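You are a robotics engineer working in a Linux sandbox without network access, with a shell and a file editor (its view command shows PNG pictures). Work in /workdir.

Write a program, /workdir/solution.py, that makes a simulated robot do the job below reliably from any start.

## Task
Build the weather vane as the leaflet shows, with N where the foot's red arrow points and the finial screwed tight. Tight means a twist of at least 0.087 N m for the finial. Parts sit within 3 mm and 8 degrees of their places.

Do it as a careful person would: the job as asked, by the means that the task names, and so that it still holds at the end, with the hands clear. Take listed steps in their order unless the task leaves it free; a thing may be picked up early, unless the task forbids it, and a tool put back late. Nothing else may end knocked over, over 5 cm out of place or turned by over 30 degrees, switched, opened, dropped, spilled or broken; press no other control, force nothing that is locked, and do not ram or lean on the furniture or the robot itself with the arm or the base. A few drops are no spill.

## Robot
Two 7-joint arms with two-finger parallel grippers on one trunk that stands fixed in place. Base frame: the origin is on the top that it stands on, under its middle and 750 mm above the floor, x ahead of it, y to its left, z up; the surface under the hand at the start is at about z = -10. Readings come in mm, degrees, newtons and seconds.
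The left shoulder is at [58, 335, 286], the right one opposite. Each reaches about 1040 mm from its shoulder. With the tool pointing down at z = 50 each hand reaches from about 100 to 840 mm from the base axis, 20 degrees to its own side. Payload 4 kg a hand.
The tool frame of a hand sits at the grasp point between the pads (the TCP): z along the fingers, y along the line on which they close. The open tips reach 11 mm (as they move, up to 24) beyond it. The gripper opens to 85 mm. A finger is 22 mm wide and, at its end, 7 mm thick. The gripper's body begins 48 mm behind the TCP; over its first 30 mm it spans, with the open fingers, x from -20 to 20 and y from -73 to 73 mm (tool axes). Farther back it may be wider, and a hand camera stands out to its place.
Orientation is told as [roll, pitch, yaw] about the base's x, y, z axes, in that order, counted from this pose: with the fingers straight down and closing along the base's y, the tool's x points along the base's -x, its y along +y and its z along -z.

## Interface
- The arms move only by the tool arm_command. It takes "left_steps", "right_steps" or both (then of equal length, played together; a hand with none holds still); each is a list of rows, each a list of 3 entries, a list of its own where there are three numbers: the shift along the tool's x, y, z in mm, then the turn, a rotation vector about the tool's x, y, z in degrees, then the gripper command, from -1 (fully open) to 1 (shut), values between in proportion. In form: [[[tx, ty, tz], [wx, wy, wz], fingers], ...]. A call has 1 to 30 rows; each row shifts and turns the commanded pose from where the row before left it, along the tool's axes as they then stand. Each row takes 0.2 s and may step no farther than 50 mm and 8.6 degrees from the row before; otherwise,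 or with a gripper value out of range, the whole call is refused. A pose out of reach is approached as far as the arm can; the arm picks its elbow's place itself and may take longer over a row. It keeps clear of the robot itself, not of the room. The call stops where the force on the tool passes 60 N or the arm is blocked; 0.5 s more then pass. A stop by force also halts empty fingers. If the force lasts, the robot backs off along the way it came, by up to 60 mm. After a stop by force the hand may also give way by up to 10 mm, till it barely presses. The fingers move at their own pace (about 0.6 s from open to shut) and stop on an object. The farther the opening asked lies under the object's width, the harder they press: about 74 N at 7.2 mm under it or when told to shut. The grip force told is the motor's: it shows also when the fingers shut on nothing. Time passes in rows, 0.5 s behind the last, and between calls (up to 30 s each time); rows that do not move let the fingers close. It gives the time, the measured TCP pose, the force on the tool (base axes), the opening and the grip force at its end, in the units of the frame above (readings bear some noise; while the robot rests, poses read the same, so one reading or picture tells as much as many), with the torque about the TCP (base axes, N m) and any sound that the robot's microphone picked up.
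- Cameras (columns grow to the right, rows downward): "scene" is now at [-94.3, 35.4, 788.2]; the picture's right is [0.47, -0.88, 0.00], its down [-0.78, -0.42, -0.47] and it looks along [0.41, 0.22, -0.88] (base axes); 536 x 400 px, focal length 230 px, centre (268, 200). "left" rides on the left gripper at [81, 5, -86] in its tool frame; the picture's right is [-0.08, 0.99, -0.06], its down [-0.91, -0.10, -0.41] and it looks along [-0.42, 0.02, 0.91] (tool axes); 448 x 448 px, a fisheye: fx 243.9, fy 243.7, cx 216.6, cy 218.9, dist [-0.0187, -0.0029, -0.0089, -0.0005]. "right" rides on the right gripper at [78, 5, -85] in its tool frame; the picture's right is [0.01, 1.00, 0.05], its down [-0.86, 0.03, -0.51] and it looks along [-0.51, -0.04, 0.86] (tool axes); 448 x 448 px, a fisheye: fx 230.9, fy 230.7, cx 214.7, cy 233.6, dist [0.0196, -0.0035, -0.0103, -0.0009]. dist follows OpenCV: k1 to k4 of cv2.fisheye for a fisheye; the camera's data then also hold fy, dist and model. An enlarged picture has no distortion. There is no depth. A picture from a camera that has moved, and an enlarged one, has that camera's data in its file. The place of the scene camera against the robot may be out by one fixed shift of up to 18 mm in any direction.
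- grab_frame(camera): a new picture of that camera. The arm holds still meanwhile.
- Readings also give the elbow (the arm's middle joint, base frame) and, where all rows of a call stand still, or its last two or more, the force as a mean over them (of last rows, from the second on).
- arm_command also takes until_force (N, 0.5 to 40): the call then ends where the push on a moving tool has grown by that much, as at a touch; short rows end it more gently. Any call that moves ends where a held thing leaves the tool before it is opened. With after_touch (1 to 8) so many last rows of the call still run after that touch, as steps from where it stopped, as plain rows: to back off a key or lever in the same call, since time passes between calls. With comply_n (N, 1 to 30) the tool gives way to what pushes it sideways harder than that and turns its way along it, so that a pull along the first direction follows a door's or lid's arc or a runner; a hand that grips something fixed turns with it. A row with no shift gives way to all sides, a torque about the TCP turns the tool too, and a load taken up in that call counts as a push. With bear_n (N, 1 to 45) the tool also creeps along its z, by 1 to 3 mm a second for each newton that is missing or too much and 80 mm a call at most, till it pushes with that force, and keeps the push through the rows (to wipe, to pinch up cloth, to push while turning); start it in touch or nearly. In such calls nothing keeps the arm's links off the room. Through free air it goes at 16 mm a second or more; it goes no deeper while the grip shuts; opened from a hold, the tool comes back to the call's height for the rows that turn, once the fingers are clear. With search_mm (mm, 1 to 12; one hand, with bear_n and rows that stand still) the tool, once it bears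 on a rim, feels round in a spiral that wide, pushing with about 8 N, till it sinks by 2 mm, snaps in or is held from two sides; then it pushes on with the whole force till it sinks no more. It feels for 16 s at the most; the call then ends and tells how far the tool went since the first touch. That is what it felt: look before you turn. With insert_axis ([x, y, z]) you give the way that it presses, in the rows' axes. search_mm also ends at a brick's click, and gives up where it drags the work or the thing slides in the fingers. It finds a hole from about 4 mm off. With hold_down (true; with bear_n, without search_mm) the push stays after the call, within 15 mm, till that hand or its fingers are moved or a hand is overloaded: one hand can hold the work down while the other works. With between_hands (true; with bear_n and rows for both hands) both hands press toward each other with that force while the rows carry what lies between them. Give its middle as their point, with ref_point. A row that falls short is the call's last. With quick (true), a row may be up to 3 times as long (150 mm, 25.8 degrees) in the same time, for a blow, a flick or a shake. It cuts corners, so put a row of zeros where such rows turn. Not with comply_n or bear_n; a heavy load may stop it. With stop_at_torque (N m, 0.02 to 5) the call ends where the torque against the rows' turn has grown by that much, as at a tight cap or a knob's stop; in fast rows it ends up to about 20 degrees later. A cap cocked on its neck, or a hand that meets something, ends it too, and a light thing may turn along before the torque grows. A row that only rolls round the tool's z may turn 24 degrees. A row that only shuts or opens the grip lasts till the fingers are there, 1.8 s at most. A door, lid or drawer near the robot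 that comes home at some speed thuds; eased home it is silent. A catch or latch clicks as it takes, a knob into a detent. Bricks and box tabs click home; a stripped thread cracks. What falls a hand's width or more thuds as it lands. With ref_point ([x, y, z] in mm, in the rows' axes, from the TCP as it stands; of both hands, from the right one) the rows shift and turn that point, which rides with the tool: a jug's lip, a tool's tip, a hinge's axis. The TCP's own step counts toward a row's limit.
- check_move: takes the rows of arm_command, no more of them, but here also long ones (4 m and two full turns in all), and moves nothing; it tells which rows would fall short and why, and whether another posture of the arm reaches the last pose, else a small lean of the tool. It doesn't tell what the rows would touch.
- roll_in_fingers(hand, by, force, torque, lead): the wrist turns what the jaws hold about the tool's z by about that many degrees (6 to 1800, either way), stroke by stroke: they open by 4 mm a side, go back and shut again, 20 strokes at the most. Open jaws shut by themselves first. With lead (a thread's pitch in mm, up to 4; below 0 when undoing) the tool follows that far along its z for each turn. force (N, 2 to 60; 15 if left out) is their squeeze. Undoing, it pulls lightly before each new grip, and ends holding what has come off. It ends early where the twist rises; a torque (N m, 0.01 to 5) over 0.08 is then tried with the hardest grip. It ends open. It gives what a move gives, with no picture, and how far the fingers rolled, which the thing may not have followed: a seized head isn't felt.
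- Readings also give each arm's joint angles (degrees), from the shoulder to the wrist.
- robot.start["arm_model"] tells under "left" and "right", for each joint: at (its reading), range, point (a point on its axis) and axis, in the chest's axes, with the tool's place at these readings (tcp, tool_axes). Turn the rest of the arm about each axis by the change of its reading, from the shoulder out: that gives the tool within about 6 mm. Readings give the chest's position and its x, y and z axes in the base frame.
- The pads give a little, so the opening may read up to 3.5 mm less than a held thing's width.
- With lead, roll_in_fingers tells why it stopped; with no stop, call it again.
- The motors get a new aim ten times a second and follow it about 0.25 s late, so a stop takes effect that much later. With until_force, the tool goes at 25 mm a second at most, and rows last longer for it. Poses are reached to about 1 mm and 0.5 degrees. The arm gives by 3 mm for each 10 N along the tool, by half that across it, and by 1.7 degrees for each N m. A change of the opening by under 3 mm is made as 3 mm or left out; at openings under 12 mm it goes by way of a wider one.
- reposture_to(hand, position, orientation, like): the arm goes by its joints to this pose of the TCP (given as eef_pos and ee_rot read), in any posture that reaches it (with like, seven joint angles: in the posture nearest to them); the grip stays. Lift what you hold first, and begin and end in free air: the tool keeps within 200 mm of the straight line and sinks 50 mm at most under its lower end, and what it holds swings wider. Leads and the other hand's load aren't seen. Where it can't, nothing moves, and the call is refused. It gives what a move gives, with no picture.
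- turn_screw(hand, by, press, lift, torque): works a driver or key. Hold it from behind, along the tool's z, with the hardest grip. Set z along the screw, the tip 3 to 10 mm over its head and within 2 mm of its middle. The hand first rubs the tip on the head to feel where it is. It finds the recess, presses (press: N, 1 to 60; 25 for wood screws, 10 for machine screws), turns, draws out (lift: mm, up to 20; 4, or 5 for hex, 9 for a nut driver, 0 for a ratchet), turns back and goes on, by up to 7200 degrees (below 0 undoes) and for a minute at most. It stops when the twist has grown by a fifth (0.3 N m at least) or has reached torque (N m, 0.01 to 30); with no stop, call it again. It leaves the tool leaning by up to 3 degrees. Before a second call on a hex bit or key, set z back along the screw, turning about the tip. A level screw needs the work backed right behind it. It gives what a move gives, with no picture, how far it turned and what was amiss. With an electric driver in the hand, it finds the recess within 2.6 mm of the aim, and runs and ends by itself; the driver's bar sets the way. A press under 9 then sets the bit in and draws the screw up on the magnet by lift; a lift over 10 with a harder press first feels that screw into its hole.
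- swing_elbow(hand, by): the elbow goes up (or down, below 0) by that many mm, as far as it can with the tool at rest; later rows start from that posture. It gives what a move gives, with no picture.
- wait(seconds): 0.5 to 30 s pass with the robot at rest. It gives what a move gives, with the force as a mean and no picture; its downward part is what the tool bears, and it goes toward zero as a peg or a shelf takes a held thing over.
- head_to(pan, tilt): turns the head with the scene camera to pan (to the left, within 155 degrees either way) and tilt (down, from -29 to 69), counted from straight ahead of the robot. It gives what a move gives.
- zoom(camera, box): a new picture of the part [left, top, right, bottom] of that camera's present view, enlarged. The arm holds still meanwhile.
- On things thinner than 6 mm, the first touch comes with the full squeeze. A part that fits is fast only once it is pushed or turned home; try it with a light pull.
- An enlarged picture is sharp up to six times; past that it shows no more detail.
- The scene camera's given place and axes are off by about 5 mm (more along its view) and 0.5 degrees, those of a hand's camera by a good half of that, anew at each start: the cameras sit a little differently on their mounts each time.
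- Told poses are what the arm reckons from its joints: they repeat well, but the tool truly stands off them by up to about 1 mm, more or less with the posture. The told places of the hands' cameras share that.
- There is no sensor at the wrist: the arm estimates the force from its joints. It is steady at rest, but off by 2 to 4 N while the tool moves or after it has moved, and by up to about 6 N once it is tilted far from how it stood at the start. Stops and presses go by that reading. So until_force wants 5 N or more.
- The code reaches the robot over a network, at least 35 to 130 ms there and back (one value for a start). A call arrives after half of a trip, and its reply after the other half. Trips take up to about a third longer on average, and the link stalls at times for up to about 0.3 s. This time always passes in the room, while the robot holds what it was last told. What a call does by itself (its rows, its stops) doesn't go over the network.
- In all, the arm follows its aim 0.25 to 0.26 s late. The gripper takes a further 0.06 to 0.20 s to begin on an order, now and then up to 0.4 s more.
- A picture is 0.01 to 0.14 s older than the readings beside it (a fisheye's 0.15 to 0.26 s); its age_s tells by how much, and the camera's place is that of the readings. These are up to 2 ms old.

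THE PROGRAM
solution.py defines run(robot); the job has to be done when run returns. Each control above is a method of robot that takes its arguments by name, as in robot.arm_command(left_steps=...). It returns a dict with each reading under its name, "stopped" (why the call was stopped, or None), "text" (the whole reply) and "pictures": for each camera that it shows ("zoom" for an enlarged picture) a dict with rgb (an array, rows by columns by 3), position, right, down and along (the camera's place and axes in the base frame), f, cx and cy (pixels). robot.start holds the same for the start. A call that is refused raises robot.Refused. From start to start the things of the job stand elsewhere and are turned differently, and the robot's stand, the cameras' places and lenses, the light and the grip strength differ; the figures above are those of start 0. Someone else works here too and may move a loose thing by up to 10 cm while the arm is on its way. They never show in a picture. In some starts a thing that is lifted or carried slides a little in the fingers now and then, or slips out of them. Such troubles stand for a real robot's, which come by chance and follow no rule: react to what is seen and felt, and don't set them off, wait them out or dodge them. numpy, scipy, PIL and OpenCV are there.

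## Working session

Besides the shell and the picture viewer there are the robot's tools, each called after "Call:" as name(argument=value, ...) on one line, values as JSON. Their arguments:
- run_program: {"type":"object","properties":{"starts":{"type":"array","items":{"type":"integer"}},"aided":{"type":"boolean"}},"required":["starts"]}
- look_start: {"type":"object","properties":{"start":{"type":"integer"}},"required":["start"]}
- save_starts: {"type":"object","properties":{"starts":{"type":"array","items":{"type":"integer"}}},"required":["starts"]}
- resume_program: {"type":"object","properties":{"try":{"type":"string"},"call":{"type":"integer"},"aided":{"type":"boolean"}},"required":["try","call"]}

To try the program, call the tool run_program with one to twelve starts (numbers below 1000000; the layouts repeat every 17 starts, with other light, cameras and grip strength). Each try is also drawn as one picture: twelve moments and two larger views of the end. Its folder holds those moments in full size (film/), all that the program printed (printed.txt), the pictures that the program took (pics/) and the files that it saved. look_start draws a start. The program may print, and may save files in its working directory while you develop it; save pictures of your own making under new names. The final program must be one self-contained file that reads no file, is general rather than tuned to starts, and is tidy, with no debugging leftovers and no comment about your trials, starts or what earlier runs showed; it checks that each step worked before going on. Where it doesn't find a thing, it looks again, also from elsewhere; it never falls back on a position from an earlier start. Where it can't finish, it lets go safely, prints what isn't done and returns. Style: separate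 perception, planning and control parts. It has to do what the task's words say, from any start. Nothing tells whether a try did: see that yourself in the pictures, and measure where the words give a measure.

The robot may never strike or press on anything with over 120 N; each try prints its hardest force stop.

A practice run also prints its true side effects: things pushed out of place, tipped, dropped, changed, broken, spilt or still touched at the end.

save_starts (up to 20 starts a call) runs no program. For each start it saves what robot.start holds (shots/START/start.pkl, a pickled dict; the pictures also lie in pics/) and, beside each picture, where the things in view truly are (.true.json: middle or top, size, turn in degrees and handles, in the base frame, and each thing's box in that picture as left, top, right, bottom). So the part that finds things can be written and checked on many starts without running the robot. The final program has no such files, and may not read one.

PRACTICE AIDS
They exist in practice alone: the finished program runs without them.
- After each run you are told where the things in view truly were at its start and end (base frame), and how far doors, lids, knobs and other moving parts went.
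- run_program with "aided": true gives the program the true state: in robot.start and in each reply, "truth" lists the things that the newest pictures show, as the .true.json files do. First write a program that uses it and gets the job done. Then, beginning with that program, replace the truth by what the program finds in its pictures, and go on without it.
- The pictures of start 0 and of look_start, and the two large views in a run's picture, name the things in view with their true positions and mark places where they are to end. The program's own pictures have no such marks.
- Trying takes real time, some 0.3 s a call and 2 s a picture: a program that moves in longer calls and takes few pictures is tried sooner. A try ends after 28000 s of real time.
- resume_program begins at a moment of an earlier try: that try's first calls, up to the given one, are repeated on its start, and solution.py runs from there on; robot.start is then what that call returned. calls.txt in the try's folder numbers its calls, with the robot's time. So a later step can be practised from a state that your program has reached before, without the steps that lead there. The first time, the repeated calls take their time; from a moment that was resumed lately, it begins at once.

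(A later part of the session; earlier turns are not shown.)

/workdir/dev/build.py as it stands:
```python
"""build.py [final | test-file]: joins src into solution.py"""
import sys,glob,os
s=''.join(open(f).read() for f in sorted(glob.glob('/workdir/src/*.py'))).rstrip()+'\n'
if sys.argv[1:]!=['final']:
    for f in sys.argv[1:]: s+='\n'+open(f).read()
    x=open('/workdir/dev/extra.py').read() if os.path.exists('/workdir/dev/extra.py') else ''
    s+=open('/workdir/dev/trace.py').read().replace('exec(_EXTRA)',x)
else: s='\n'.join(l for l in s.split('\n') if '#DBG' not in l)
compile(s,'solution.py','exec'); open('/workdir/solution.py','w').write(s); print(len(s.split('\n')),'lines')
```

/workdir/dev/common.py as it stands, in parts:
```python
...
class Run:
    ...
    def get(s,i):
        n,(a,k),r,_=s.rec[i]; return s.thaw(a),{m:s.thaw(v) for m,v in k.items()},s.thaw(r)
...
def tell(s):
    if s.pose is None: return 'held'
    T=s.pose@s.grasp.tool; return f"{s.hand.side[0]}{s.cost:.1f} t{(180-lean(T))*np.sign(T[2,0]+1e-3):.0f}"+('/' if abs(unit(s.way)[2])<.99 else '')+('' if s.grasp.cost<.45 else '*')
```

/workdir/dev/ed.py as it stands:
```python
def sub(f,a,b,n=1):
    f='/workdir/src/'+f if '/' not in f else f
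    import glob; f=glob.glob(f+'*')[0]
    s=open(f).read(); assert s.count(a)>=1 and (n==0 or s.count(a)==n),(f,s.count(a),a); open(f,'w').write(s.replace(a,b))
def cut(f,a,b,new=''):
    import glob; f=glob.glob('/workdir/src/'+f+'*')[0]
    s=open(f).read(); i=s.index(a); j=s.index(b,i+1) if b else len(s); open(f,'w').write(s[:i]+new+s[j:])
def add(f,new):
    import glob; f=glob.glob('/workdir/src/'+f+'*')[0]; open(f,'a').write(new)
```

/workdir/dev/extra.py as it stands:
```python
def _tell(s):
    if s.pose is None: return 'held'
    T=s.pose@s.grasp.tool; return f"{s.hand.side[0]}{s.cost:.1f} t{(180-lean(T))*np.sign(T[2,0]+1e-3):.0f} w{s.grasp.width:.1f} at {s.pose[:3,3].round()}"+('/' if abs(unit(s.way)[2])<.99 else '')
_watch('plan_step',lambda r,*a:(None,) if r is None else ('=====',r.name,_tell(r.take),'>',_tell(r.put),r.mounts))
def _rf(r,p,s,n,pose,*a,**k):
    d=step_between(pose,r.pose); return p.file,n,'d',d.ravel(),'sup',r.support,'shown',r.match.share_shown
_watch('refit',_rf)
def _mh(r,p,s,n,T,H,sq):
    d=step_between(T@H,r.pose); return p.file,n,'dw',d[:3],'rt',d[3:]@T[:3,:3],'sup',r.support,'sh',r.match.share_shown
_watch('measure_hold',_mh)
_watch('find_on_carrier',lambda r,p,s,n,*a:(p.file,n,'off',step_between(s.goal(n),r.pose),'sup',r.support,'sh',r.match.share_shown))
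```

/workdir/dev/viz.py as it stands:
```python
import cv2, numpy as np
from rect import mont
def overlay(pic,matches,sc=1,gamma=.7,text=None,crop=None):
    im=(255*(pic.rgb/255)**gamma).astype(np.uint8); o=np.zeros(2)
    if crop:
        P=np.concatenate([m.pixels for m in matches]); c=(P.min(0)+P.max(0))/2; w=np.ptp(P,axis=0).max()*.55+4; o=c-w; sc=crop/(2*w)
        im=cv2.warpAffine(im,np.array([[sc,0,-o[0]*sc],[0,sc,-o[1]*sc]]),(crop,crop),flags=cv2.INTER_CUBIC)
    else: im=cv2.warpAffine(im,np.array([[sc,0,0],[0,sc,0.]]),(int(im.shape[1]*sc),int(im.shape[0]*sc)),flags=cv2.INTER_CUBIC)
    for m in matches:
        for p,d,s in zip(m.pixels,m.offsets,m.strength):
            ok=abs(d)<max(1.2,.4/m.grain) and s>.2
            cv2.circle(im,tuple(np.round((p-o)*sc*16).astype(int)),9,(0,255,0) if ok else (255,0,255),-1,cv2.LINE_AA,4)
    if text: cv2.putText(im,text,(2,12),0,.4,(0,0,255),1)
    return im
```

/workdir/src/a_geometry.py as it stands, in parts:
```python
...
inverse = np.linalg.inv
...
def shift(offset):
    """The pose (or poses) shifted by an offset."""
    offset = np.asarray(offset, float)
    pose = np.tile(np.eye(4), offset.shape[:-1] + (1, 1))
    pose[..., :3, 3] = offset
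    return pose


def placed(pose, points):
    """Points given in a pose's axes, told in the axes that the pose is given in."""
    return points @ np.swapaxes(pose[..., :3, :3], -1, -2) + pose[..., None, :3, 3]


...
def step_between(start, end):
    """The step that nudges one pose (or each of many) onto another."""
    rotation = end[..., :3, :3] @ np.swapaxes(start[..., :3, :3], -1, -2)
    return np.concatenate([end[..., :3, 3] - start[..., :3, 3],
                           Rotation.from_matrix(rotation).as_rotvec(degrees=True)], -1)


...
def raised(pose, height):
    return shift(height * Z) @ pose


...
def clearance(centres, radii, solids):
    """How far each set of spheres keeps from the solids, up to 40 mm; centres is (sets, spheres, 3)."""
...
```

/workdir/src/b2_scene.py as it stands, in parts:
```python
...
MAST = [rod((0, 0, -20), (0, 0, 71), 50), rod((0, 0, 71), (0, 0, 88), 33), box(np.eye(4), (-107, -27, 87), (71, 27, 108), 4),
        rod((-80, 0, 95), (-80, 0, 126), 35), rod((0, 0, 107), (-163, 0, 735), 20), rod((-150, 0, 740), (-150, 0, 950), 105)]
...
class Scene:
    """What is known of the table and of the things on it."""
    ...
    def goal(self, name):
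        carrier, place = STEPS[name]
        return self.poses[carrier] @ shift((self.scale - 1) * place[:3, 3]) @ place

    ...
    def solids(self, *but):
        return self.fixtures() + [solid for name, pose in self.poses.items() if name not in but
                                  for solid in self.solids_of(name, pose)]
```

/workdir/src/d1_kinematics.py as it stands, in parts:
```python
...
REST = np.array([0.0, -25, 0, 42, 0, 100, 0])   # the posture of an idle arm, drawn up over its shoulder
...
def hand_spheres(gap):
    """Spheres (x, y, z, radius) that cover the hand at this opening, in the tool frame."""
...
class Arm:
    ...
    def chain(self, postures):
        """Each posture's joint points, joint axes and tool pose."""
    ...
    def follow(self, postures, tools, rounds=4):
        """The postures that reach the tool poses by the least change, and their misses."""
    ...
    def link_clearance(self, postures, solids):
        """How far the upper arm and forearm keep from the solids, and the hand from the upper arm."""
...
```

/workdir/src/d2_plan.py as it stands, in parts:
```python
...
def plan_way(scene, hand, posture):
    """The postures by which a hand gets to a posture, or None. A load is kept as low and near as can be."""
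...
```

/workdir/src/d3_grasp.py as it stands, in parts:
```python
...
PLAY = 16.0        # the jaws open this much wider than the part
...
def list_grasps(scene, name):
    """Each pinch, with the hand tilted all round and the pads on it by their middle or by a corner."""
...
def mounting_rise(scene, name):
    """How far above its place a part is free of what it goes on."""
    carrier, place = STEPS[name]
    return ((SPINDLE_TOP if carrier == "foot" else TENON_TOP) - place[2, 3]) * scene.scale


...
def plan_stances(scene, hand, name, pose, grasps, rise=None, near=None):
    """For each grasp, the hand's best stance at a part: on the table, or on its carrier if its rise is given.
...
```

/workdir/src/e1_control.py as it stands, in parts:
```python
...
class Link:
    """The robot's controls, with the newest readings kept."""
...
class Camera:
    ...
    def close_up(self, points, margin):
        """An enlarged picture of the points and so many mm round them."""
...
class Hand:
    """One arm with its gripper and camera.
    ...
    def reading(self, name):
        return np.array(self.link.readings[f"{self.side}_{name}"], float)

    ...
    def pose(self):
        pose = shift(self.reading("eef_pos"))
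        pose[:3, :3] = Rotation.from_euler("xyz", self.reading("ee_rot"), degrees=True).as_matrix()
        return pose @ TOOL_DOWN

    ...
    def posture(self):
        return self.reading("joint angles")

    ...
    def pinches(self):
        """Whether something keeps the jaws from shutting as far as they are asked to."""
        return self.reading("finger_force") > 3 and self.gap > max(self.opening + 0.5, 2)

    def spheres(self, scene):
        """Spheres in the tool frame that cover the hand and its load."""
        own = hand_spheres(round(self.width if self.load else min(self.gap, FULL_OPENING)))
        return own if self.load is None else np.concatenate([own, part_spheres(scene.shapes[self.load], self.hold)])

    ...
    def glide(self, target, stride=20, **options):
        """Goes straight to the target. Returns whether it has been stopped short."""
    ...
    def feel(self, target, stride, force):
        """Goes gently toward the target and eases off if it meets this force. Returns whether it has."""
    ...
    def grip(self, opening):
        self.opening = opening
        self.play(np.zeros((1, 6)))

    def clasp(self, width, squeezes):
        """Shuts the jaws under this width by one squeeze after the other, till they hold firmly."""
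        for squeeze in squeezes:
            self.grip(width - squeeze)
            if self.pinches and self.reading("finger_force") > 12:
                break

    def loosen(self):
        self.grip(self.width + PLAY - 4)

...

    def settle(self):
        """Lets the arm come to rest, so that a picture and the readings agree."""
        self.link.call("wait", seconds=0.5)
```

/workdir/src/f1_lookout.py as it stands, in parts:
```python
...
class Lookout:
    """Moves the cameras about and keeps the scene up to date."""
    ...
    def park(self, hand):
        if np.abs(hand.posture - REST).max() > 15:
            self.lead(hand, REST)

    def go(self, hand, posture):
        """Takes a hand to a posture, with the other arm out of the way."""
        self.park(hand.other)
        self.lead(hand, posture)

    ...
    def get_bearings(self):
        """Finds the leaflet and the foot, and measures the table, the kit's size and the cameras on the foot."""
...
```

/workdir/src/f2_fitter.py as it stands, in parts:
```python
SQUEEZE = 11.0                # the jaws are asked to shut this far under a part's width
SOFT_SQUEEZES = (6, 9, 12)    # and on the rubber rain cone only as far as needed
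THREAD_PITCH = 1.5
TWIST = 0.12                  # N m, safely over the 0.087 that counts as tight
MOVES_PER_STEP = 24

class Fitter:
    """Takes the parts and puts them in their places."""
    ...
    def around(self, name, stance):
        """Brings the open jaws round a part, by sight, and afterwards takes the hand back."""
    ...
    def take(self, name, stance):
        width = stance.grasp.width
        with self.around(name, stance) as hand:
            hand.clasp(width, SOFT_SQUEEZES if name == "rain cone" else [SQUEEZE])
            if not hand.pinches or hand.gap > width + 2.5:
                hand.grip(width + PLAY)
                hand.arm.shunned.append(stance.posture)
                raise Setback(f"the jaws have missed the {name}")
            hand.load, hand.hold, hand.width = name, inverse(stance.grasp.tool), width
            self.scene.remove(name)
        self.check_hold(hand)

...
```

View /tmp/m.png

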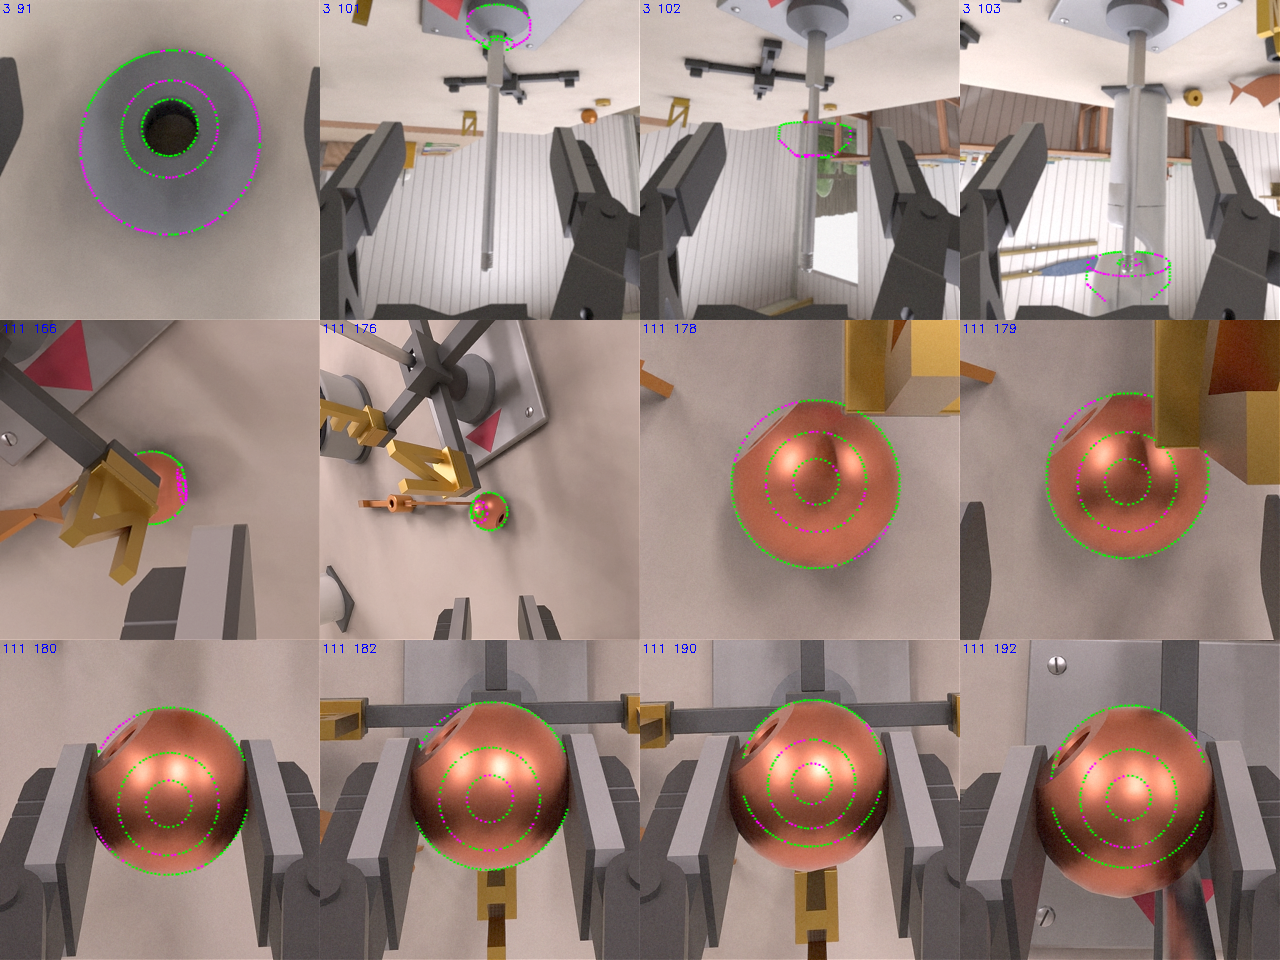

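```bash
cd /workdir && for d in runs/02[267]*; do awk -v d=$(basename $d) '/left the tool|has left the hand/{ if(!f){ l=($0~/left the tool/)?$0:prev; f=1} } /arm_/{prev=$0} f&&/=====/{ sub(/\] \[.*/,"]",l); sub(/ F .*/,"",l); sub(/^\[[^]]*\]/,"",l); m=$0; sub(/.*=====/,"",m); sub(/>.*/,"",m); print d, l, "->", m; f=0}' $d/log.txt; done | cut -c1-200; W=170 dev/lg 027_start111 'measure_hold#196' | grep -vE "no way th|identify|left [0-9]" | sed -n '2,60p' | grep -B4 -A2 -m1 "left the"; cat > /tmp/a.py <<'E'
exec(open('/workdir/dev/common.py').read())
r=Run('/workdir/runs/027_start7')
for i in (136,137,138):
    a,k,m=r.get(i); sc,hs,_=a; h=hs[1]; print(h.posture,h.pose[:3,3],m.put.posture)
    way=plan_way(sc,h,m.put.posture); print(np.array(way))
    P,_,T=h.arm.chain(np.array([h.posture,m.put.posture])); print(P[:,3],P[:,5],T[:,:3,3])
    for nm,so in (('mast',MAST),('othercol',h.other.arm.solids(REST))):
        print(nm,h.arm.link_clearance(np.array([h.posture,m.put.posture]),so),clearance(placed(T,h.spheres(sc)[:,:3]),h.spheres(sc)[:,3],so))
E
python3 /tmp/a.py
```

```text
022_start0   arm_ r 7 {} [255.4, -64.1, 104.6] ->  S r1.1 t9 w8.3 at [257. -64. -9.] 
022_start0   arm_ r 7 {} [257.0, -63.0, 121.3] ->  S l4.9 t-18 w33.1 at [292. -87. 4.] 
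022_start0  STOP reposture_to stopped (left hand): the held thing left the tool; the commanded pose is now the measured one ->  S l4.8 t-18 w33.1 at [ 245. -158. 4.] 
022_start0   arm_ l 7 {} [305.0, 281.1, 258.0] ->  finial l0.3 t0 w28.9 at [305. 282. 187.] 
022_start0   arm_ l 7 {} [304.5, 282.6, 257.3] ->  finial l0.3 t0 w28.9 at [305. 282. 187.] 
022_start0   arm_ l 7 {} [304.3, 281.6, 260.2] ->  finial l0.3 t0 w28.9 at [305. 282. 187.] 
022_start0   arm_ l 7 {} [303.9, 281.4, 260.7] ->  finial l0.3 t0 w28.9 at [305. 282. 187.] 
022_start0   arm_ l 7 {} [304.8, 282.2, 260.6] ->  finial l0.3 t0 w28.9 at [305. 282. 187.] 
022_start0   arm_ l 7 {} [304.6, 281.3, 263.5] ->  finial l0.3 t0 w28.9 at [305. 282. 187.] 
022_start0   arm_ l 7 {} [304.8, 281.3, 266.2] ->  finial l0.3 t0 w28.9 at [305. 282. 187.] 
022_start0   arm_ l 7 {} [305.3, 280.7, 266.9] ->  finial l0.3 t0 w28.9 at [305. 282. 187.] 
022_start0   arm_ l 7 {} [303.8, 282.4, 257.7] ->  finial l0.3 t0 w28.9 at [305. 282. 187.] 
022_start0   arm_ l 7 {} [305.0, 281.3, 257.7] ->  finial l0.3 t0 w28.9 at [305. 282. 187.] 
022_start0   arm_ l 7 {} [305.7, 281.1, 264.0] ->  finial l0.3 t0 w28.9 at [305. 282. 187.] 
022_start1   arm_ l 7 {} [410.8, 518.5, 65.1] ->  finial l4.4 t64 w29.5 at [425. 476. 14.] 
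026_start2   arm_ l 30 {'until_force': 10} [234.8, 282.3, 207.7] ->  compass cross l1.8 t54 w25.3 at [285. 533. -8.] 
026_start6  STOP reposture_to [ 386. -259. 208.] at [386.4, -263.9, 206.5] ->  E r6.0 t35 w33.4 at [ 463. -175. 4.] 
026_start7   arm_ l 1 {} [330.4, 328.9, 16.7] ->  rain cone l3.5 t54 w53.1 at [326. 320. -5.] 
027_start103  STOP reposture_to [377. 230. 252.] at [376.9, 230.4, 251.9] ->  bearing ring r1.5 t9 w29.4 at [273. 256. -4.] 
027_start107  STOP reposture_to [410. 101. 161.] at [355.5, 253.9, 120.2] ->  long sleeve r3.6 t54 w19.1 at [328. 247. 0.] 
027_start11   arm_ l 16 {'until_force': 20} [463.2, 213.2, 84.7] ->  compass cross l2.7 t-9 w12.6 at [405. 201. -3.] 
027_start110   arm_ l 16 {'until_force': 20} [347.8, -55.3, 90.1] ->  N l0.8 t-9 w8.4 at [345. -48. -7.] 
027_start110   arm_ r 16 {'until_force': 20} [308.1, -34.3, 67.2] ->  finial r1.1 t0 w29.3 at [311. -30. -7.] 
027_start111  STOP reposture_to [190. 127. 234.] at [307.9, 222.7, 199.3] ->  copper ball r3.5 t27 w34.9 at [278. 67. -6.]/ 
027_start114   arm_ r 16 {'until_force': 20} [246.2, -438.5, 92.3] ->  W r3.0 t27 w8.4 at [ 234. -447. -9.] 
027_start114   arm_ l 16 {'until_force': 20} [175.4, -202.4, 47.9] ->  fish vane l2.0 t0 w23.0 at [ 175. -203. -9.] 
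027_start115   arm_ r 1 {} [680.1, -200.6, 684.4] ->  rain cone r3.3 t54 w53.5 at [123. 171. -3.] 
027_start115   arm_ r 1 {} [675.5, -201.5, 685.5] ->  rain cone r3.3 t54 w53.5 at [123. 171. -3.] 
027_start115   arm_ r 1 {} [672.4, -198.0, 684.7] ->  rain cone held 
027_start7   arm_ r 16 {'until_force': 20} [329.0, 308.5, 34.4] ->  rain cone r1.7 t54 w53.1 at [326. 320. -5.] 
027_start7   arm_ r 1 {} [328.6, 310.9, 17.1] ->  rain cone r1.7 t54 w53.1 at [325. 321. -5.] 
027_start7   arm_ r 16 {'until_force': 20} [328.1, 311.7, 30.8] ->  rain cone r1.7 t54 w53.1 at [325. 322. -5.] 
027_start7   arm_ r 1 {} [327.0, 313.2, 16.8] ->  rain cone r1.7 t54 w53.1 at [324. 324. -5.] 
[  66.1   28.2   -6.2  123.9 -142.4  -47.9 -147.5] [ 272.5 -103.8  104.7] [  83.88   36.02    3.11  100.93  -22.69   17.76 -149.19]
[[  73.81   29.14   -6.01  115.48  -59.94   -7.31 -151.88]
 [  83.88   36.02    3.11  100.93  -22.69   17.76 -149.19]]
[[ 145.09 -150.81  657.15]
 [  91.59  -84.1   626.09]] [[172.69  -4.17 380.37]
 [124.68 128.17 396.47]] [[ 272.54 -103.92  104.93]
 [ 118.01  268.47  120.68]]
mast [40. 40.] [40. 40.]
othercol [40. 40.] [40.    6.09]
[  80.6   32.4    0.7  108.1  -45.6    6.  -147.1] [142.5 268.5 146. ] [  83.88   36.02    3.11  100.93  -22.69   17.76 -149.19]
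[[  81.06   34.59    0.65  103.77  -31.11   13.3  -147.  ]
 [  83.88   36.02    3.11  100.93  -22.69   17.76 -149.19]]
[[ 101.97 -108.24  641.22]
 [  91.59  -84.1   626.09]] [[131.95  89.68 398.72]
 [124.68 128.17 396.47]] [[141.74 269.03 146.67]
 [118.01 268.47 120.68]]
mast [40. 40.] [40. 40.]
othercol [40. 40.] [16.76  6.09]
[  80.6   33.5    0.2  105.9  -36.4    9.6 -148.9] [130.1 271.  139.3] [  83.88   36.02    3.11  100.93  -22.69   17.76 -149.19]
[[  82.56   34.49    2.32  102.47  -28.2    15.64 -149.21]
 [  83.88   36.02    3.11  100.93  -22.69   17.76 -149.19]]
[[ 103.06 -101.6   636.85]
 [  91.59  -84.1   626.09]] [[131.2  101.25 398.24]
 [124.68 128.17 396.47]] [[129.23 270.98 139.44]
 [118.01 268.47 120.68]]
mast [40. 40.] [40. 40.]
othercol [40. 40.] [10.65  6.09]
```

```bash
cd /workdir && cat > /tmp/a.py <<'E'
exec(open('/workdir/dev/common.py').read())
r=Run('/workdir/runs/027_start7')
a,k,m=r.get(136); sc,hs,_=a
G=list_grasps(sc,'S')
for h in hs:
    h.load=None; h.posture=REST
    for s in plan_stances(sc,h,'S',sc.goal('S'),G,mounting_rise(sc,'S')):
        if np.isfinite(s.cost):
            T=s.pose@s.grasp.tool; sp=hand_spheres(round(s.grasp.width+12)); own=MAST+h.arm.column+h.other.arm.solids(REST)
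            c=[clearance(placed(np.array([T,shift(s.way)@T]),q[None,:3]),q[3:],own) for q in sp]
            print(tell(s),round(s.grasp.width),np.min(c,0),sp[np.argmin(c,0)[0]],T[:3,2],T[:3,0])
E
python3 /tmp/a.py;  W=170 dev/lg 027_start7 | grep -vE "identify|no way th|refit" | sed -n '5,40p' | grep -v "gap 69\|gap 70"
```

```text
l10.3 t-72* 33 [3.69 3.69] [-10.    28.5   21.07   1.  ] [-0.04  0.95 -0.31] [ 0.01 -0.31 -0.95]
l9.3 t-45* 33 [4.82 4.82] [-10.    28.5   21.07   1.  ] [-0.03  0.71 -0.71] [ 0.03 -0.71 -0.71]
l8.5 t45* 33 [4.82 4.82] [ 10.   -28.5   21.07   1.  ] [-0.03  0.71 -0.71] [-0.03  0.71  0.71]
l8.3 t72* 33 [3.69 3.69] [ 10.   -28.5   21.07   1.  ] [-0.04  0.95 -0.31] [-0.01  0.31  0.95]
l10.5 t81* 33 [4.98 4.98] [ 10.   -28.5   21.07   1.  ] [-0.04  0.99 -0.16] [-0.01  0.16  0.99]
l11.1 t81* 33 [4.03 4.03] [ 10.   -28.5   21.07   1.  ] [-0.04  0.99 -0.16] [-0.01  0.16  0.99]
l10.5 t90* 33 [6.32 6.32] [-10.   -28.5   21.07   1.  ] [-0.04  1.   -0.  ] [0. 0. 1.]
l11.0 t90* 33 [6.33 6.33] [-10.   -28.5   21.07   1.  ] [-0.04  1.   -0.  ] [0. 0. 1.]
r11.9 t-72* 33 [3.69 3.69] [-10.    28.5   21.07   1.  ] [-0.04  0.95 -0.31] [ 0.01 -0.31 -0.95]
r8.8 t-45* 33 [4.82 4.82] [-10.    28.5   21.07   1.  ] [-0.03  0.71 -0.71] [ 0.03 -0.71 -0.71]
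r7.6 t-36* 33 [4.7 4.7] [-10.    28.5   21.07   1.  ] [-0.03  0.59 -0.81] [ 0.03 -0.81 -0.59]
r7.1 t-27* 33 [4.65 4.65] [-10.    28.5   21.07   1.  ] [-0.02  0.45 -0.89] [ 0.04 -0.89 -0.45]
r6.1 t45* 33 [4.82 4.82] [ 10.   -28.5   21.07   1.  ] [-0.03  0.71 -0.71] [-0.03  0.71  0.71]
r8.1 t72* 33 [3.69 3.69] [ 10.   -28.5   21.07   1.  ] [-0.04  0.95 -0.31] [-0.01  0.31  0.95]
r9.9 t81* 33 [4.98 4.98] [ 10.   -28.5   21.07   1.  ] [-0.04  0.99 -0.16] [-0.01  0.16  0.99]
r10.6 t81* 33 [4.03 4.03] [ 10.   -28.5   21.07   1.  ] [-0.04  0.99 -0.16] [-0.01  0.16  0.99]
r10.8 t90* 33 [6.32 6.32] [-10.   -28.5   21.07   1.  ] [-0.04  1.   -0.  ] [0. 0. 1.]
r11.2 t90* 33 [6.33 6.33] [-10.   -28.5   21.07   1.  ] [-0.04  1.   -0.  ] [0. 0. 1.]
[132]  r 1 [328.8 308.6 17.0] F [-1.8 0.7 1.6] gap 48.50 3.30  
[133]  r 1 [328.5 308.3 17.6] F [-1.0 -0.3 1.6] gap 41.90 28.50  
[134]  r 1 [328.4 308.5 17.2] F [0.6 1.3 -1.7] gap 42.20 13.40  
[135]  r 16 u20 [329.0 308.5 34.4] F [0.8 0.7 -2.8] gap 33.30 5.90 the held thing left the tool 
[136]  r 13 u20 [328.8 308.6 97.1] F [-1.0 -0.1 -1.0] gap 41.60 0.10  
[136] SETBACK the part has left the hand
[140] plan_step#80 ===== rain cone r1.7 t54 w53.1 at [326. 320. -5.] > r1.3 t54 w53.1 at [203. 286. 3.] True
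[148]  r 1 [328.3 310.6 18.2] F [-1.7 0.3 0.9] gap 46.90 5.60  
[149]  r 1 [328.3 310.4 18.3] F [-1.5 0.9 0.3] gap 45.50 6.50  
[150]  r 1 [328.6 310.9 17.1] F [-0.8 1.3 -2.0] gap 43.60 19.10 the held thing left the tool 
[151]  r 17 u20 [329.2 311.0 43.5] F [-0.8 0.0 -2.2] gap 41.90 2.10 the held thing left the tool 
[152]  r 11 u20 [328.7 310.2 97.2] F [0.0 1.7 -1.4] gap 40.30 0.00  
[152] SETBACK the part has left the hand
[156] plan_step#85 ===== rain cone r1.7 t54 w53.1 at [325. 321. -5.] > r1.3 t54 w53.1 at [203. 286. 3.] True
[164]  r 1 [328.5 312.2 17.8] F [-0.6 0.4 1.3] gap 48.50 3.70  
[165]  r 1 [328.7 311.5 18.3] F [-0.6 -1.6 2.8] gap 41.60 27.00  
[166]  r 1 [328.4 312.0 17.4] F [-1.0 -1.3 -0.9] gap 41.90 15.00  
[167]  r 16 u20 [328.1 311.7 30.8] F [-0.8 -0.1 -3.2] gap 43.90 9.50 the held thing left the tool 
[168]  r 1 [328.1 311.6 30.8] F [-0.3 -0.2 -2.7] gap 65.30 0.00  
[169]  r 14 u20 [328.1 312.3 97.8] F [-0.3 -0.5 -3.1] gap 65.30 0.10  
[169] SETBACK the part has left the hand
[173] plan_step#90 ===== rain cone r1.7 t54 w53.1 at [325. 322. -5.] > r1.3 t54 w53.1 at [203. 286. 3.] True
[181]  r 1 [327.4 313.2 18.0] F [-1.1 2.0 0.2] gap 48.50 3.30  
```

```bash
cd /workdir && W=170 dev/lg 027_start7 'plan_step#90' | grep -vE "identify|no way th|refit" | sed -n '6,22p'; cat > dev/t_cone.py <<'E'
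def _take(self,name,stance):
    width=stance.grasp.width
    with self.around(name,stance) as hand:
        low=hand.aim
        for sq in (3,5,7,9,12,3,5,7):
            hand.grip(width-sq); o=[]
            for k in range(9):
                if k==4: hand.glide(raised(low,6),3)
                o.append(f"{hand.gap:.1f}/{hand.reading('finger_force'):.0f}"); hand.settle()
            print(sq,round(width-sq,1),' '.join(o))
            hand.camera.close_up(hand.pose[:3,3],50)
            hand.glide(low,3); hand.grip(width+PLAY)
    raise KeyboardInterrupt
Fitter.take=_take
_r2=run
def run(robot):
    try: _r2(robot)
    except KeyboardInterrupt: pass
E
python3 dev/build.py dev/t_cone.py
```

```text
[181]  r 1 [327.4 313.2 18.0] F [-1.1 2.0 0.2] gap 48.50 3.30  
[182]  r 1 [327.0 313.2 16.8] F [-0.8 1.2 -0.9] gap 45.90 12.60 the held thing left the tool 
[183]  r 17 u20 [327.1 313.5 32.5] F [0.2 -0.1 -1.1] gap 44.60 0.10 the held thing left the tool 
[184]  r 13 u20 [326.8 312.6 97.5] F [0.2 1.3 -1.4] gap 44.60 0.10  
[184] SETBACK the part has left the hand
[188] plan_step#95 ===== rain cone r1.7 t54 w53.1 at [324. 324. -5.] > r1.3 t54 w53.1 at [203. 286. 3.] True
[189]  r 1 [384.4 192.0 316.5] F [-0.5 0.4 -1.4] gap 69.60 0.10  
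[191]  r 1 [325.6 314.6 97.5] F [-2.3 0.5 -0.5] gap 69.60 0.10  
[193]  r 11 u10 [326.2 314.7 45.4] F [-1.3 0.0 0.4] gap 69.60 0.00  
[195]  r 6 u10 [326.3 314.8 17.4] F [0.5 0.4 -0.3] gap 69.60 0.10  
[196]  r 1 [325.9 314.6 17.8] F [1.5 -0.4 0.5] gap 47.50 4.50  
[197]  r 1 [326.0 314.2 18.4] F [-0.4 0.2 1.2] gap 42.20 31.10  
[198]  r 1 [326.3 314.6 17.4] F [-1.1 1.2 -1.9] gap 43.20 11.20  
[199]  r 16 u20 [326.0 314.7 96.6] F [-0.8 -0.2 -2.6] gap 43.20 11.20  
[200] measure_hold#98 p70 rain cone dw [-0.2 1.1 -0. ] rt [ 0. 0.1 -0. ] sup 0.97 sh 0.88
[200] plan_step#99 ===== rain cone held > r1.3 t54 w53.1 at [203. 286. 3.] True
[203]  r 1 [212.8 280.9 240.2] F [-0.2 1.4 -1.9] gap 43.20 11.20  
1969 lines
```

Call:
run_program(starts=[7])

```text
start 7: the program ran to its end; ended at 380 s after 270 calls; force stops 0; side effects: none; picture: runs/028_start7/film.png
truly, at the start (base frame, mm): rain cone middle [326.0, 318.0, 5.0], turned 27.0 degrees; short sleeve middle [-17.0, 646.0, 6.0], turned 17.0 degrees; compass cross middle [240.0, 491.0, 8.0], turned 170.0 degrees; copper ball middle [23.0, 466.0, 10.0], turned 62.0 degrees; long sleeve middle [202.0, 367.0, 15.0], turned 114.0 degrees; bearing ring middle [187.0, 709.0, -1.0], turned 6.0 degrees; fish vane middle [430.0, 9.0, 18.0], turned 170.0 degrees; north letter middle [248.0, 45.0, 23.0], turned -161.0 degrees; east letter middle [65.0, -139.0, 23.0], turned 152.0 degrees; south letter middle [277.0, -279.0, 23.0], turned -122.0 degrees; west letter middle [292.0, 170.0, 23.0], turned 53.0 degrees; finial middle [222.0, 178.0, 5.0], turned 174.0 degrees
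truly, at the end (base frame, mm): rain cone middle [325.0, 321.0, 5.0], turned 28.0 degrees; short sleeve middle [-17.0, 646.0, 6.0], turned 17.0 degrees; compass cross middle [240.0, 491.0, 8.0], turned 170.0 degrees; copper ball middle [23.0, 466.0, 10.0], turned 62.0 degrees; long sleeve middle [202.0, 367.0, 15.0], turned 114.0 degrees; bearing ring middle [187.0, 709.0, -1.0], turned 6.0 degrees; fish vane middle [430.0, 9.0, 18.0], turned 170.0 degrees; north letter middle [248.0, 45.0, 23.0], turned -161.0 degrees; east letter middle [65.0, -139.0, 23.0], turned 152.0 degrees; south letter middle [277.0, -279.0, 23.0], turned -122.0 degrees; west letter middle [292.0, 170.0, 23.0], turned 53.0 degrees; finial middle [222.0, 178.0, 5.0], turned 174.0 degrees
3 50.1 50.8/1 50.8/1 50.8/2 50.8/2 50.8/2 50.8/1 50.8/1 50.8/2 50.8/2
5 48.1 47.9/5 47.9/4 47.9/5 47.9/5 47.9/4 47.9/5 47.9/4 47.9/5 47.9/4
7 46.1 47.9/4 47.9/5 47.9/5 47.9/4 47.9/5 47.9/5 47.9/4 47.9/4 47.9/4
9 44.1 43.9/23 44.9/4 46.5/7 46.5/7 46.5/7 46.5/6 46.5/6 46.5/6 46.5/6
12 41.1 43.9/12 43.6/10 43.6/11 43.6/11 43.6/10 43.6/11 43.6/11 43.6/11 43.6/11
3 50.1 50.5/2 50.5/2 50.5/1 50.5/2 50.5/2 50.5/2 50.5/1 50.5/1 50.5/1
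5 48.1 47.9/4 48.5/4 48.5/4 48.5/4 47.9/4 47.9/4 47.9/4 47.9/4 47.9/4
7 46.1 47.5/5 47.5/5 47.5/5 47.5/5 47.5/4 47.5/5 47.5/5 47.5/5 47.5/5
setbacks 0 [268 t372 r310]  arm_ r
```

```bash
cd /workdir && cat > /tmp/e.py <<'E'
exec(open('/workdir/dev/ed.py').read())
sub('f2','''SQUEEZE = 11.0                # the jaws are asked to shut this far under a part's width
SOFT_SQUEEZES = (6, 9, 12)    # and on the rubber rain cone only as far as needed
THREAD_PITCH = 1.5
TWIST = 0.12                  # N m, safely over the 0.087 that counts as tight
''','''SQUEEZE, SOFT_SQUEEZE = 11.0, 6.5   # the jaws are asked to shut this far under a part's width; the rain cone is rubber
THREAD_PITCH = 1.5
TWIST = 0.12                        # N m, safely over the 0.087 that counts as tight
''')
sub('f2','''            hand.clasp(width, SOFT_SQUEEZES if name == "rain cone" else [SQUEEZE])
''','''            hand.grip(width - (SOFT_SQUEEZE if name == "rain cone" else SQUEEZE))
            hand.settle(2)
''')
cut('e1','    def clasp(self','    def loosen')
sub('e1','self.reading("finger_force") > 3 and self.gap > max(self.opening + 0.5, 2)','self.reading("finger_force") > 1.5 and self.gap > 2')
sub('e1','''"""Whether something keeps the jaws from shutting as far as they are asked to."""''','''"""Whether the jaws press on something between them."""''')
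sub('e1','def settle(self):','def settle(self, seconds=0.5):')
sub('e1','seconds=0.5)\n','seconds=seconds)\n')
E
python3 /tmp/e.py; cat > dev/t_self.py <<'E'
def run(robot):
    link, scene = Link(robot), Scene()
    hands = [Hand(link, "left"), Hand(link, "right")]
    hands[0].other, hands[1].other = hands[::-1]
    lookout = Lookout(link, hands, scene); lookout.get_bearings()
    scene.poses['compass cross']=scene.goal('compass cross'); scene.mounted=['compass cross']
    h=hands[1]; G=list_grasps(scene,'S')
    S=sorted((s for s in plan_stances(scene,h,'S',scene.goal('S'),G,mounting_rise(scene,'S')) if np.isfinite(s.cost)),key=lambda s:s.cost)[:2]
    def cl(): q=hand_spheres(round(h.gap)); return round(float(clearance(placed(h.pose[None],q[:,:3]),q[:,3],h.other.arm.column)[0]),1)
    for s in S:
        T=s.pose@s.grasp.tool; far=shift((15,-30,20))@shift(s.way)@T
        h.grip(33); lookout.go(h,h.arm.follow(s.posture[None],far[None],8)[0][0]); print(_tell(s),cl())
        for goal in (shift(s.way)@T,T,shift((-3,3,0))@T):
            st=step_between(np.eye(4),inverse(h.aim)@goal)
            print(robot.check_move(right_steps=[[st[:3].tolist(),st[3:].tolist(),1-2*33/85]])['text'][:400])
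            print(h.feel(goal,4,10),(h.pose-goal)[:3,3],cl(),link.readings['stopped'])
        h.feel(T,4,10);h.grip(45); print('open',(h.pose-T)[:3,3],cl(),link.readings['stopped'])
        h.feel(shift(s.way)@T,4,10); print((h.pose-shift(s.way)@T)[:3,3],cl(),link.readings['stopped'])
        try: lookout.park(h); print('parked')
        except Setback as e: print(e); h.glide(far)
E
python3 dev/build.py dev/t_self.py
```

```text
1964 lines
```

Call:
run_program(starts=[7])

```text
start 7: the program ran to its end; ended at 225 s after 112 calls; force stops 0; side effects: none; picture: runs/029_start7/film.png
truly, at the start (base frame, mm): rain cone middle [326.0, 318.0, 5.0], turned 27.0 degrees; short sleeve middle [-17.0, 646.0, 6.0], turned 17.0 degrees; compass cross middle [240.0, 491.0, 8.0], turned 170.0 degrees; copper ball middle [23.0, 466.0, 10.0], turned 62.0 degrees; long sleeve middle [202.0, 367.0, 15.0], turned 114.0 degrees; bearing ring middle [187.0, 709.0, -1.0], turned 6.0 degrees; fish vane middle [430.0, 9.0, 18.0], turned 170.0 degrees; north letter middle [248.0, 45.0, 23.0], turned -161.0 degrees; east letter middle [65.0, -139.0, 23.0], turned 152.0 degrees; south letter middle [277.0, -279.0, 23.0], turned -122.0 degrees; west letter middle [292.0, 170.0, 23.0], turned 53.0 degrees; finial middle [222.0, 178.0, 5.0], turned 174.0 degrees
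truly, at the end (base frame, mm): rain cone middle [326.0, 318.0, 5.0], turned 27.0 degrees; short sleeve middle [-17.0, 646.0, 6.0], turned 17.0 degrees; compass cross middle [240.0, 491.0, 8.0], turned 170.0 degrees; copper ball middle [23.0, 466.0, 10.0], turned 62.0 degrees; long sleeve middle [202.0, 367.0, 15.0], turned 114.0 degrees; bearing ring middle [187.0, 709.0, -1.0], turned 6.0 degrees; fish vane middle [430.0, 9.0, 18.0], turned 170.0 degrees; north letter middle [248.0, 45.0, 23.0], turned -161.0 degrees; east letter middle [65.0, -139.0, 23.0], turned 152.0 degrees; south letter middle [277.0, -279.0, 23.0], turned -122.0 degrees; west letter middle [292.0, 170.0, 23.0], turned 53.0 degrees; finial middle [222.0, 178.0, 5.0], turned 174.0 degrees
r6.0 t45 w32.7 at [117. 282.  56.] 40.0
every row is in reach
False [-0.9  0.4  0.2] 6.4 None
every row is in reach
False [-0.2  0.5 -0.2] 6.7 None
right hand would fall short: row 1 (row 1: the arm would meet the robot's body; short by 4.0 mm and 0.0 degrees; no clear posture reaches the last pose from here; it does with the tool turned by [-1.0, 21.0, 21.0] degrees about the base axes)
False [ 2.8 -2.5 -0.2] 6.7 None
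open [ 2.1 -2.6 -0.3] 8.4 None
[ 2.6 -2.2  0.1] 8.3 None
parked
r6.9 t-27 w32.7 at [117. 282.  56.] 40.0
every row is in reach
False [-0.8 -0.1 -0.9] 7.1 None
every row is in reach
False [-0.5  0.1 -0.1] 7.1 None
right hand would fall short: row 1 (row 1: the arm would meet the robot's body; short by 4.0 mm and 0.0 degrees; no clear posture reaches the last pose from here; it does with the tool turned by [-22.0, 18.0, 10.0] degrees about the base axes)
False [ 2.3 -2.8  0.3] 6.9 None
open [ 2.6 -2.5  0.1] 8.4 None
[ 4.3 -6.4 -0.3] 12.6 None
parked
setbacks 0 [102 t214 r134]  arm_ r
```

```bash
cd /workdir && awk -F'[][ ]' '$2>=140 && $2<=175' runs/027_start111/log.txt | grep -v "identify\|REFUSED" | cut -c1-170; awk -F'[][ ]' '($2>=120 && $2<=130)||($2>=183 && $2<=195)||($2>=280 && $2<=293)' runs/027_start117/log.txt | grep -v "identify\|REFUSED" | cut -c1-170; sed -n '150,162p' runs/027_start111/calls.txt | tr '\n' ' '; sed -n '1,110p' src/c2_find.py
```

```text
[154 t246 r263] SETBACK the right arm has no clear way
[156 t266 r276] SETBACK the right arm has not got on its way
[159 t270 r281] plan_step#103 1.5s ===== rain cone r1.9 t54 w50.4 at [408. 512. -6.] > r1.5 t54 w50.4 at [194. 136. 2.] True
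[160 t273 r282]  arm_ r 1 {} [-160.9, -39.6, 225.7] F [-1.2, 3.5, -1.1] gap 66.20 0.10  
[160 t273 r289] SETBACK the right arm has no clear way
[160 t273 r291] plan_step#104 1.6s ===== rain cone r2.5 t54 w50.4 at [408. 512. -6.] > r1.5 t54 w50.4 at [194. 136. 2.] True
[161 t281 r294]  arm_ r 1 {} [-160.9, -39.6, 225.7] F [-1.2, 3.5, -1.2] gap 66.20 0.10  
[169 t304 r317]  arm_ r 1 {} [403.0, 503.8, 97.0] F [-0.5, 1.4, -1.4] gap 65.90 0.00  
[170 t304 r317] refit#105 0.0s p68 rain cone d [ 0.4 -0. 0. 0. 0. 0. ] sup 0.96 shown 1.00
[171 t307 r319]  arm_ r 11 {'until_force': 10} [403.4, 504.7, 45.3] F [0.2, 1.1, -2.6] gap 66.20 0.20  
[172 t307 r319] refit#106 0.0s p69 rain cone d [0.1 0.1 0. 0. 0. 0. ] sup 0.96 shown 1.00
[173 t309 r320]  arm_ r 6 {'until_force': 10} [403.1, 504.7, 16.5] F [-0.6, 0.8, -2.6] gap 65.90 0.00  
[174 t310 r321]  arm_ r 1 {} [404.2, 504.9, 17.6] F [-1.3, 0.7, -2.6] gap 45.90 9.50  
[175 t311 r322]  arm_ r 1 {} [404.0, 505.0, 17.8] F [-3.0, 0.0, -0.8] gap 43.70 18.30  
[124 t205 r214] SETBACK reposture_to was refused: it found no way there; nothing moved
[126 t212 r219] SETBACK the left arm has not got on its way
[191 t318 r317] SETBACK the right arm has not got on its way
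[285 t543 r503]  arm_ r 1 {} [329.5, 60.1, 135.6] F [1.1, 1.6, -0.6] gap 24.30 0.10  
[286 t543 r503] refit#146 0.0s p96 S d [-0.8 -1.2 0. 0. 0. 13.2] sup 0.44 shown 1.00
[286 t543 r503] SETBACK the S is not where it was
[287 t544 r504]  arm_ r 1 {'until_force': 20} [329.5, 60.1, 135.5] F [1.0, 1.6, -0.7] gap 24.30 0.10  
150 248.2 s zoom 151 248.5 s zoom 152 249.1 s zoom 153 249.8 s zoom 154 250.6 s zoom 155 263.7 s reposture_to 156 266.3 s reposture_to 157 269.2 s reposture_to 158 270.3 s wait 159 270.3 s zoom 160 273.1 s arm_command 161 280.8 s arm_command 162 286.4 s reposture_to def table_grid(centre, reach, cell):
    """Points on the table round a centre, as rows along y and columns along x."""
    ticks = np.arange(-round(reach / cell), round(reach / cell) + 1) * cell
    return centre + ticks[None, :, None] * X + ticks[:, None, None] * Y


def flattened(points, eye, height):
    """Where the rays from the eye through the points come down to this height."""
    return eye + (points - eye) * ((eye[2] - height) / np.maximum(eye[2] - points[..., 2:], 10))


# Places on the leaflet's page, from the middle of its lower edge, that are printed and that are blank.
INK = [(x, 269) for x in range(-175, 15, 26)] + [
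    (-152, 192), (-77, 213), (0, 215), (77, 207), (153, 195), (-153, 113), (-76, 130), (-80, 100), (5, 120),
    (80, 105), (153, 112), (153, 138), (-154, 42), (-178, 25), (-38, 25), (-38, 48), (-45, 68), (114, 32), (114, 52)]
BLANK = [(x, 271) for x in range(55, 190, 32)] + [
    (-176, 225), (-127, 235), (-38, 222), (32, 215), (113, 225), (115, 182), (47, 140), (115, 140), (-172, 58),
    (-115, 48), (-92, 25), (-92, 68), (15, 25), (15, 65), (55, 22), (55, 60), (170, 22), (170, 68)]


def locate_leaflet(picture, table, eye, doubt):
    """The leaflet as a picture taken from this eye shows it, or None."""
    points = placed(turn(X, -PAGE_LEAN), np.array([(x, 0, z) for x, z in INK + BLANK]))
    pattern = np.repeat([-1 / len(INK), 1 / len(BLANK)], [len(INK), len(BLANK)])
    grey = np.log(picture.rgb.mean(2) + 20)
    fine, coarse = (cv2.GaussianBlur(grey, (0, 0), blur / picture.grain(500 * X)) for blur in (6, 30))
    relief = np.clip(fine - coarse, -0.25, 0.15)
    best = np.array([[500, 0, -90, 1.05]])
    for stride, counts in ((14, (20, 45, 11, 2)), (5, (2, 2, 2, 2)), (1.5, (2, 2, 2, 2))):
        steps = np.array(list(itertools.product(*[range(-n, n + 1) for n in counts]))) * [1, 1, 0.43, 0.003] * stride
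        trials = (best[:, None] + steps).reshape(-1, 4)
        likeness = []
        for batch in np.array_split(trials, len(trials) // 10000 + 1):
            poses = shift(batch[:, :3] * [1, 1, 0] + table * Z + picture.eye - eye) @ turn(Z, batch[:, 2])
            pixels = picture.project(points * batch[:, 3, None, None], poses)
            light = cv2.remap(relief, pixels.astype(np.float32), None, cv2.INTER_LINEAR)
            likeness.append(light @ pattern / (2 * light.std(1) + 0.05))
        likeness = np.concatenate(likeness)
        best = trials[np.argsort(-likeness)[:100]]
    x, y, yaw, size = best[0]
    return Leaflet(shift((x, y, table)) @ turn(Z, yaw), size, doubt) if likeness.max() > 0.66 else None


def redness(picture, grid):
    colours = np.log(picture.sample(picture.project(grid), 3 / picture.grain(grid.mean((0, 1)))) + 25)
    return 2 * (colours[..., 0] - colours[..., 1]) - np.abs(colours[..., 1] - colours[..., 2])


def red_spots(picture, scene, count=6):
    """The reddest spots of the table, where the foot's arrow may be."""
    grid = table_grid(np.array([350, 0, scene.table]), 600, 4)[:, 70:-50]
    red = redness(picture, grid)
    red -= cv2.GaussianBlur(red, (0, 0), 8)
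    peaks = red == cv2.dilate(red, np.ones((25, 25)))
    return grid[peaks][np.argsort(-red[peaks])[:count]]


def unexplained_spots(picture, scene, solids):
    """The (place, radius) of each patch that stands out from the table and belongs to none of the solids."""
    cell = 3
    grid = table_grid(picture.eye * [1, 1, 0] + scene.table * Z, 600, cell)
    colours = picture.sample(picture.project(grid), 0.8)
    table = cv2.medianBlur(colours.astype(np.uint8), 41)
    odd = np.abs(np.log((colours + 15) / (table + 15.0))).max(2) > 0.2
    sharp = cv2.morphologyEx(np.log(colours + 15), cv2.MORPH_GRADIENT, np.ones((3, 3))).max(2) > 0.3
    odd &= (cv2.dilate(sharp.astype(np.uint8), np.ones((5, 5))) > 0) & scene.on_table(grid)
    odd[odd] = picture.shows(grid[odd])
    odd[odd] = ~obstructed(picture.eye, grid[odd], solids, 6)
    count, labels = cv2.connectedComponents(cv2.dilate(odd.astype(np.uint8), np.ones((3, 3))))
    patches = sorted((grid[odd & (labels == label)] for label in range(1, count)), key=len, reverse=True)
    spots = [((patch.min(0) + patch.max(0)) / 2, length(np.ptp(patch, axis=0)) / 2) for patch in patches if len(patch) > 15]
    return [(place, radius) for place, radius in spots if radius < 190]


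def edge_maps(picture, grid, cell):
    """For eight directions: how plainly an edge of that direction runs by each point of the grid."""
    blur = max(0.7, 0.5 * cell / picture.grain(grid.mean((0, 1))))
    dy, dx = np.gradient(np.log(picture.sample(picture.project(grid), blur) + 30), axis=(0, 1))
    maps = []
    for cos, sin in turn(Z, np.arange(8) * 22.5)[:, :2, 0].astype(np.float32):
        contrast = np.maximum(length(dy * cos - dx * sin) - 1.5 * length(dx * cos + dy * sin) - 0.015, 0)
        maps.append(cv2.GaussianBlur(cv2.dilate(contrast / (contrast + 0.06), np.ones((3, 3))), (0, 0), 0.8))
    return np.array(maps)


def rough_matches(picture, scene, spot, ways, slack):
    """Slides each (name, resting turn) over the table round the spot, in all headings.

    Returns (likeness, name, pose) of the best few.
    """
    cell, reach = 1.5, 150
    maps = edge_maps(picture, table_grid(spot, reach * cell, cell), cell)
    found = []
    for name, rest in ways:
        shape, upright = scene.shapes[name], abs(rest[2, 2]) > 0.99
        free = int((slack + 0.3 * shape.radius) / cell)
        windows = np.lib.stride_tricks.sliding_window_view(maps, (2 * free + 1,) * 2, (1, 2))
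        period = 360 if not upright else 1 if name in ROUND else 360 / len(symmetries(name))
        scored = []
        for yaw in np.arange(0, period, 400 / shape.radius):
            pose = scene.resting(name, turn(Z, yaw) @ rest, spot)
            pose = scene.resting(name, turn(Z, yaw) @ rest, flattened(spot, picture.eye, scene.middle(name, pose)[2]))
            points, directions, outline = shape.edges(placed(inverse(pose), picture.eye[None])[0], 2 + shape.radius / 30)
            flat, ahead = (flattened(placed(pose, p), picture.eye, scene.table) for p in (points, points + directions))
            bins = np.round(np.arctan2(*(ahead - flat).T[1::-1]) * 8 / np.pi).astype(int) % 8
            column, row = (np.round((flat - spot).T[:2] / cell).astype(int) + reach - free)
            inside = (np.minimum(row, column) >= 0) & (np.maximum(row, column) < windows.shape[1])
            weights = np.where(outline, 1, 0.3)[inside].astype(np.float32)
            likeness = np.tensordot(weights, windows[bins[inside], row[inside], column[inside]], 1) / (weights.sum() + 3)
            slide = (np.array(np.unravel_index(likeness.argmax(), likeness.shape))[::-1] - free) * cell
```

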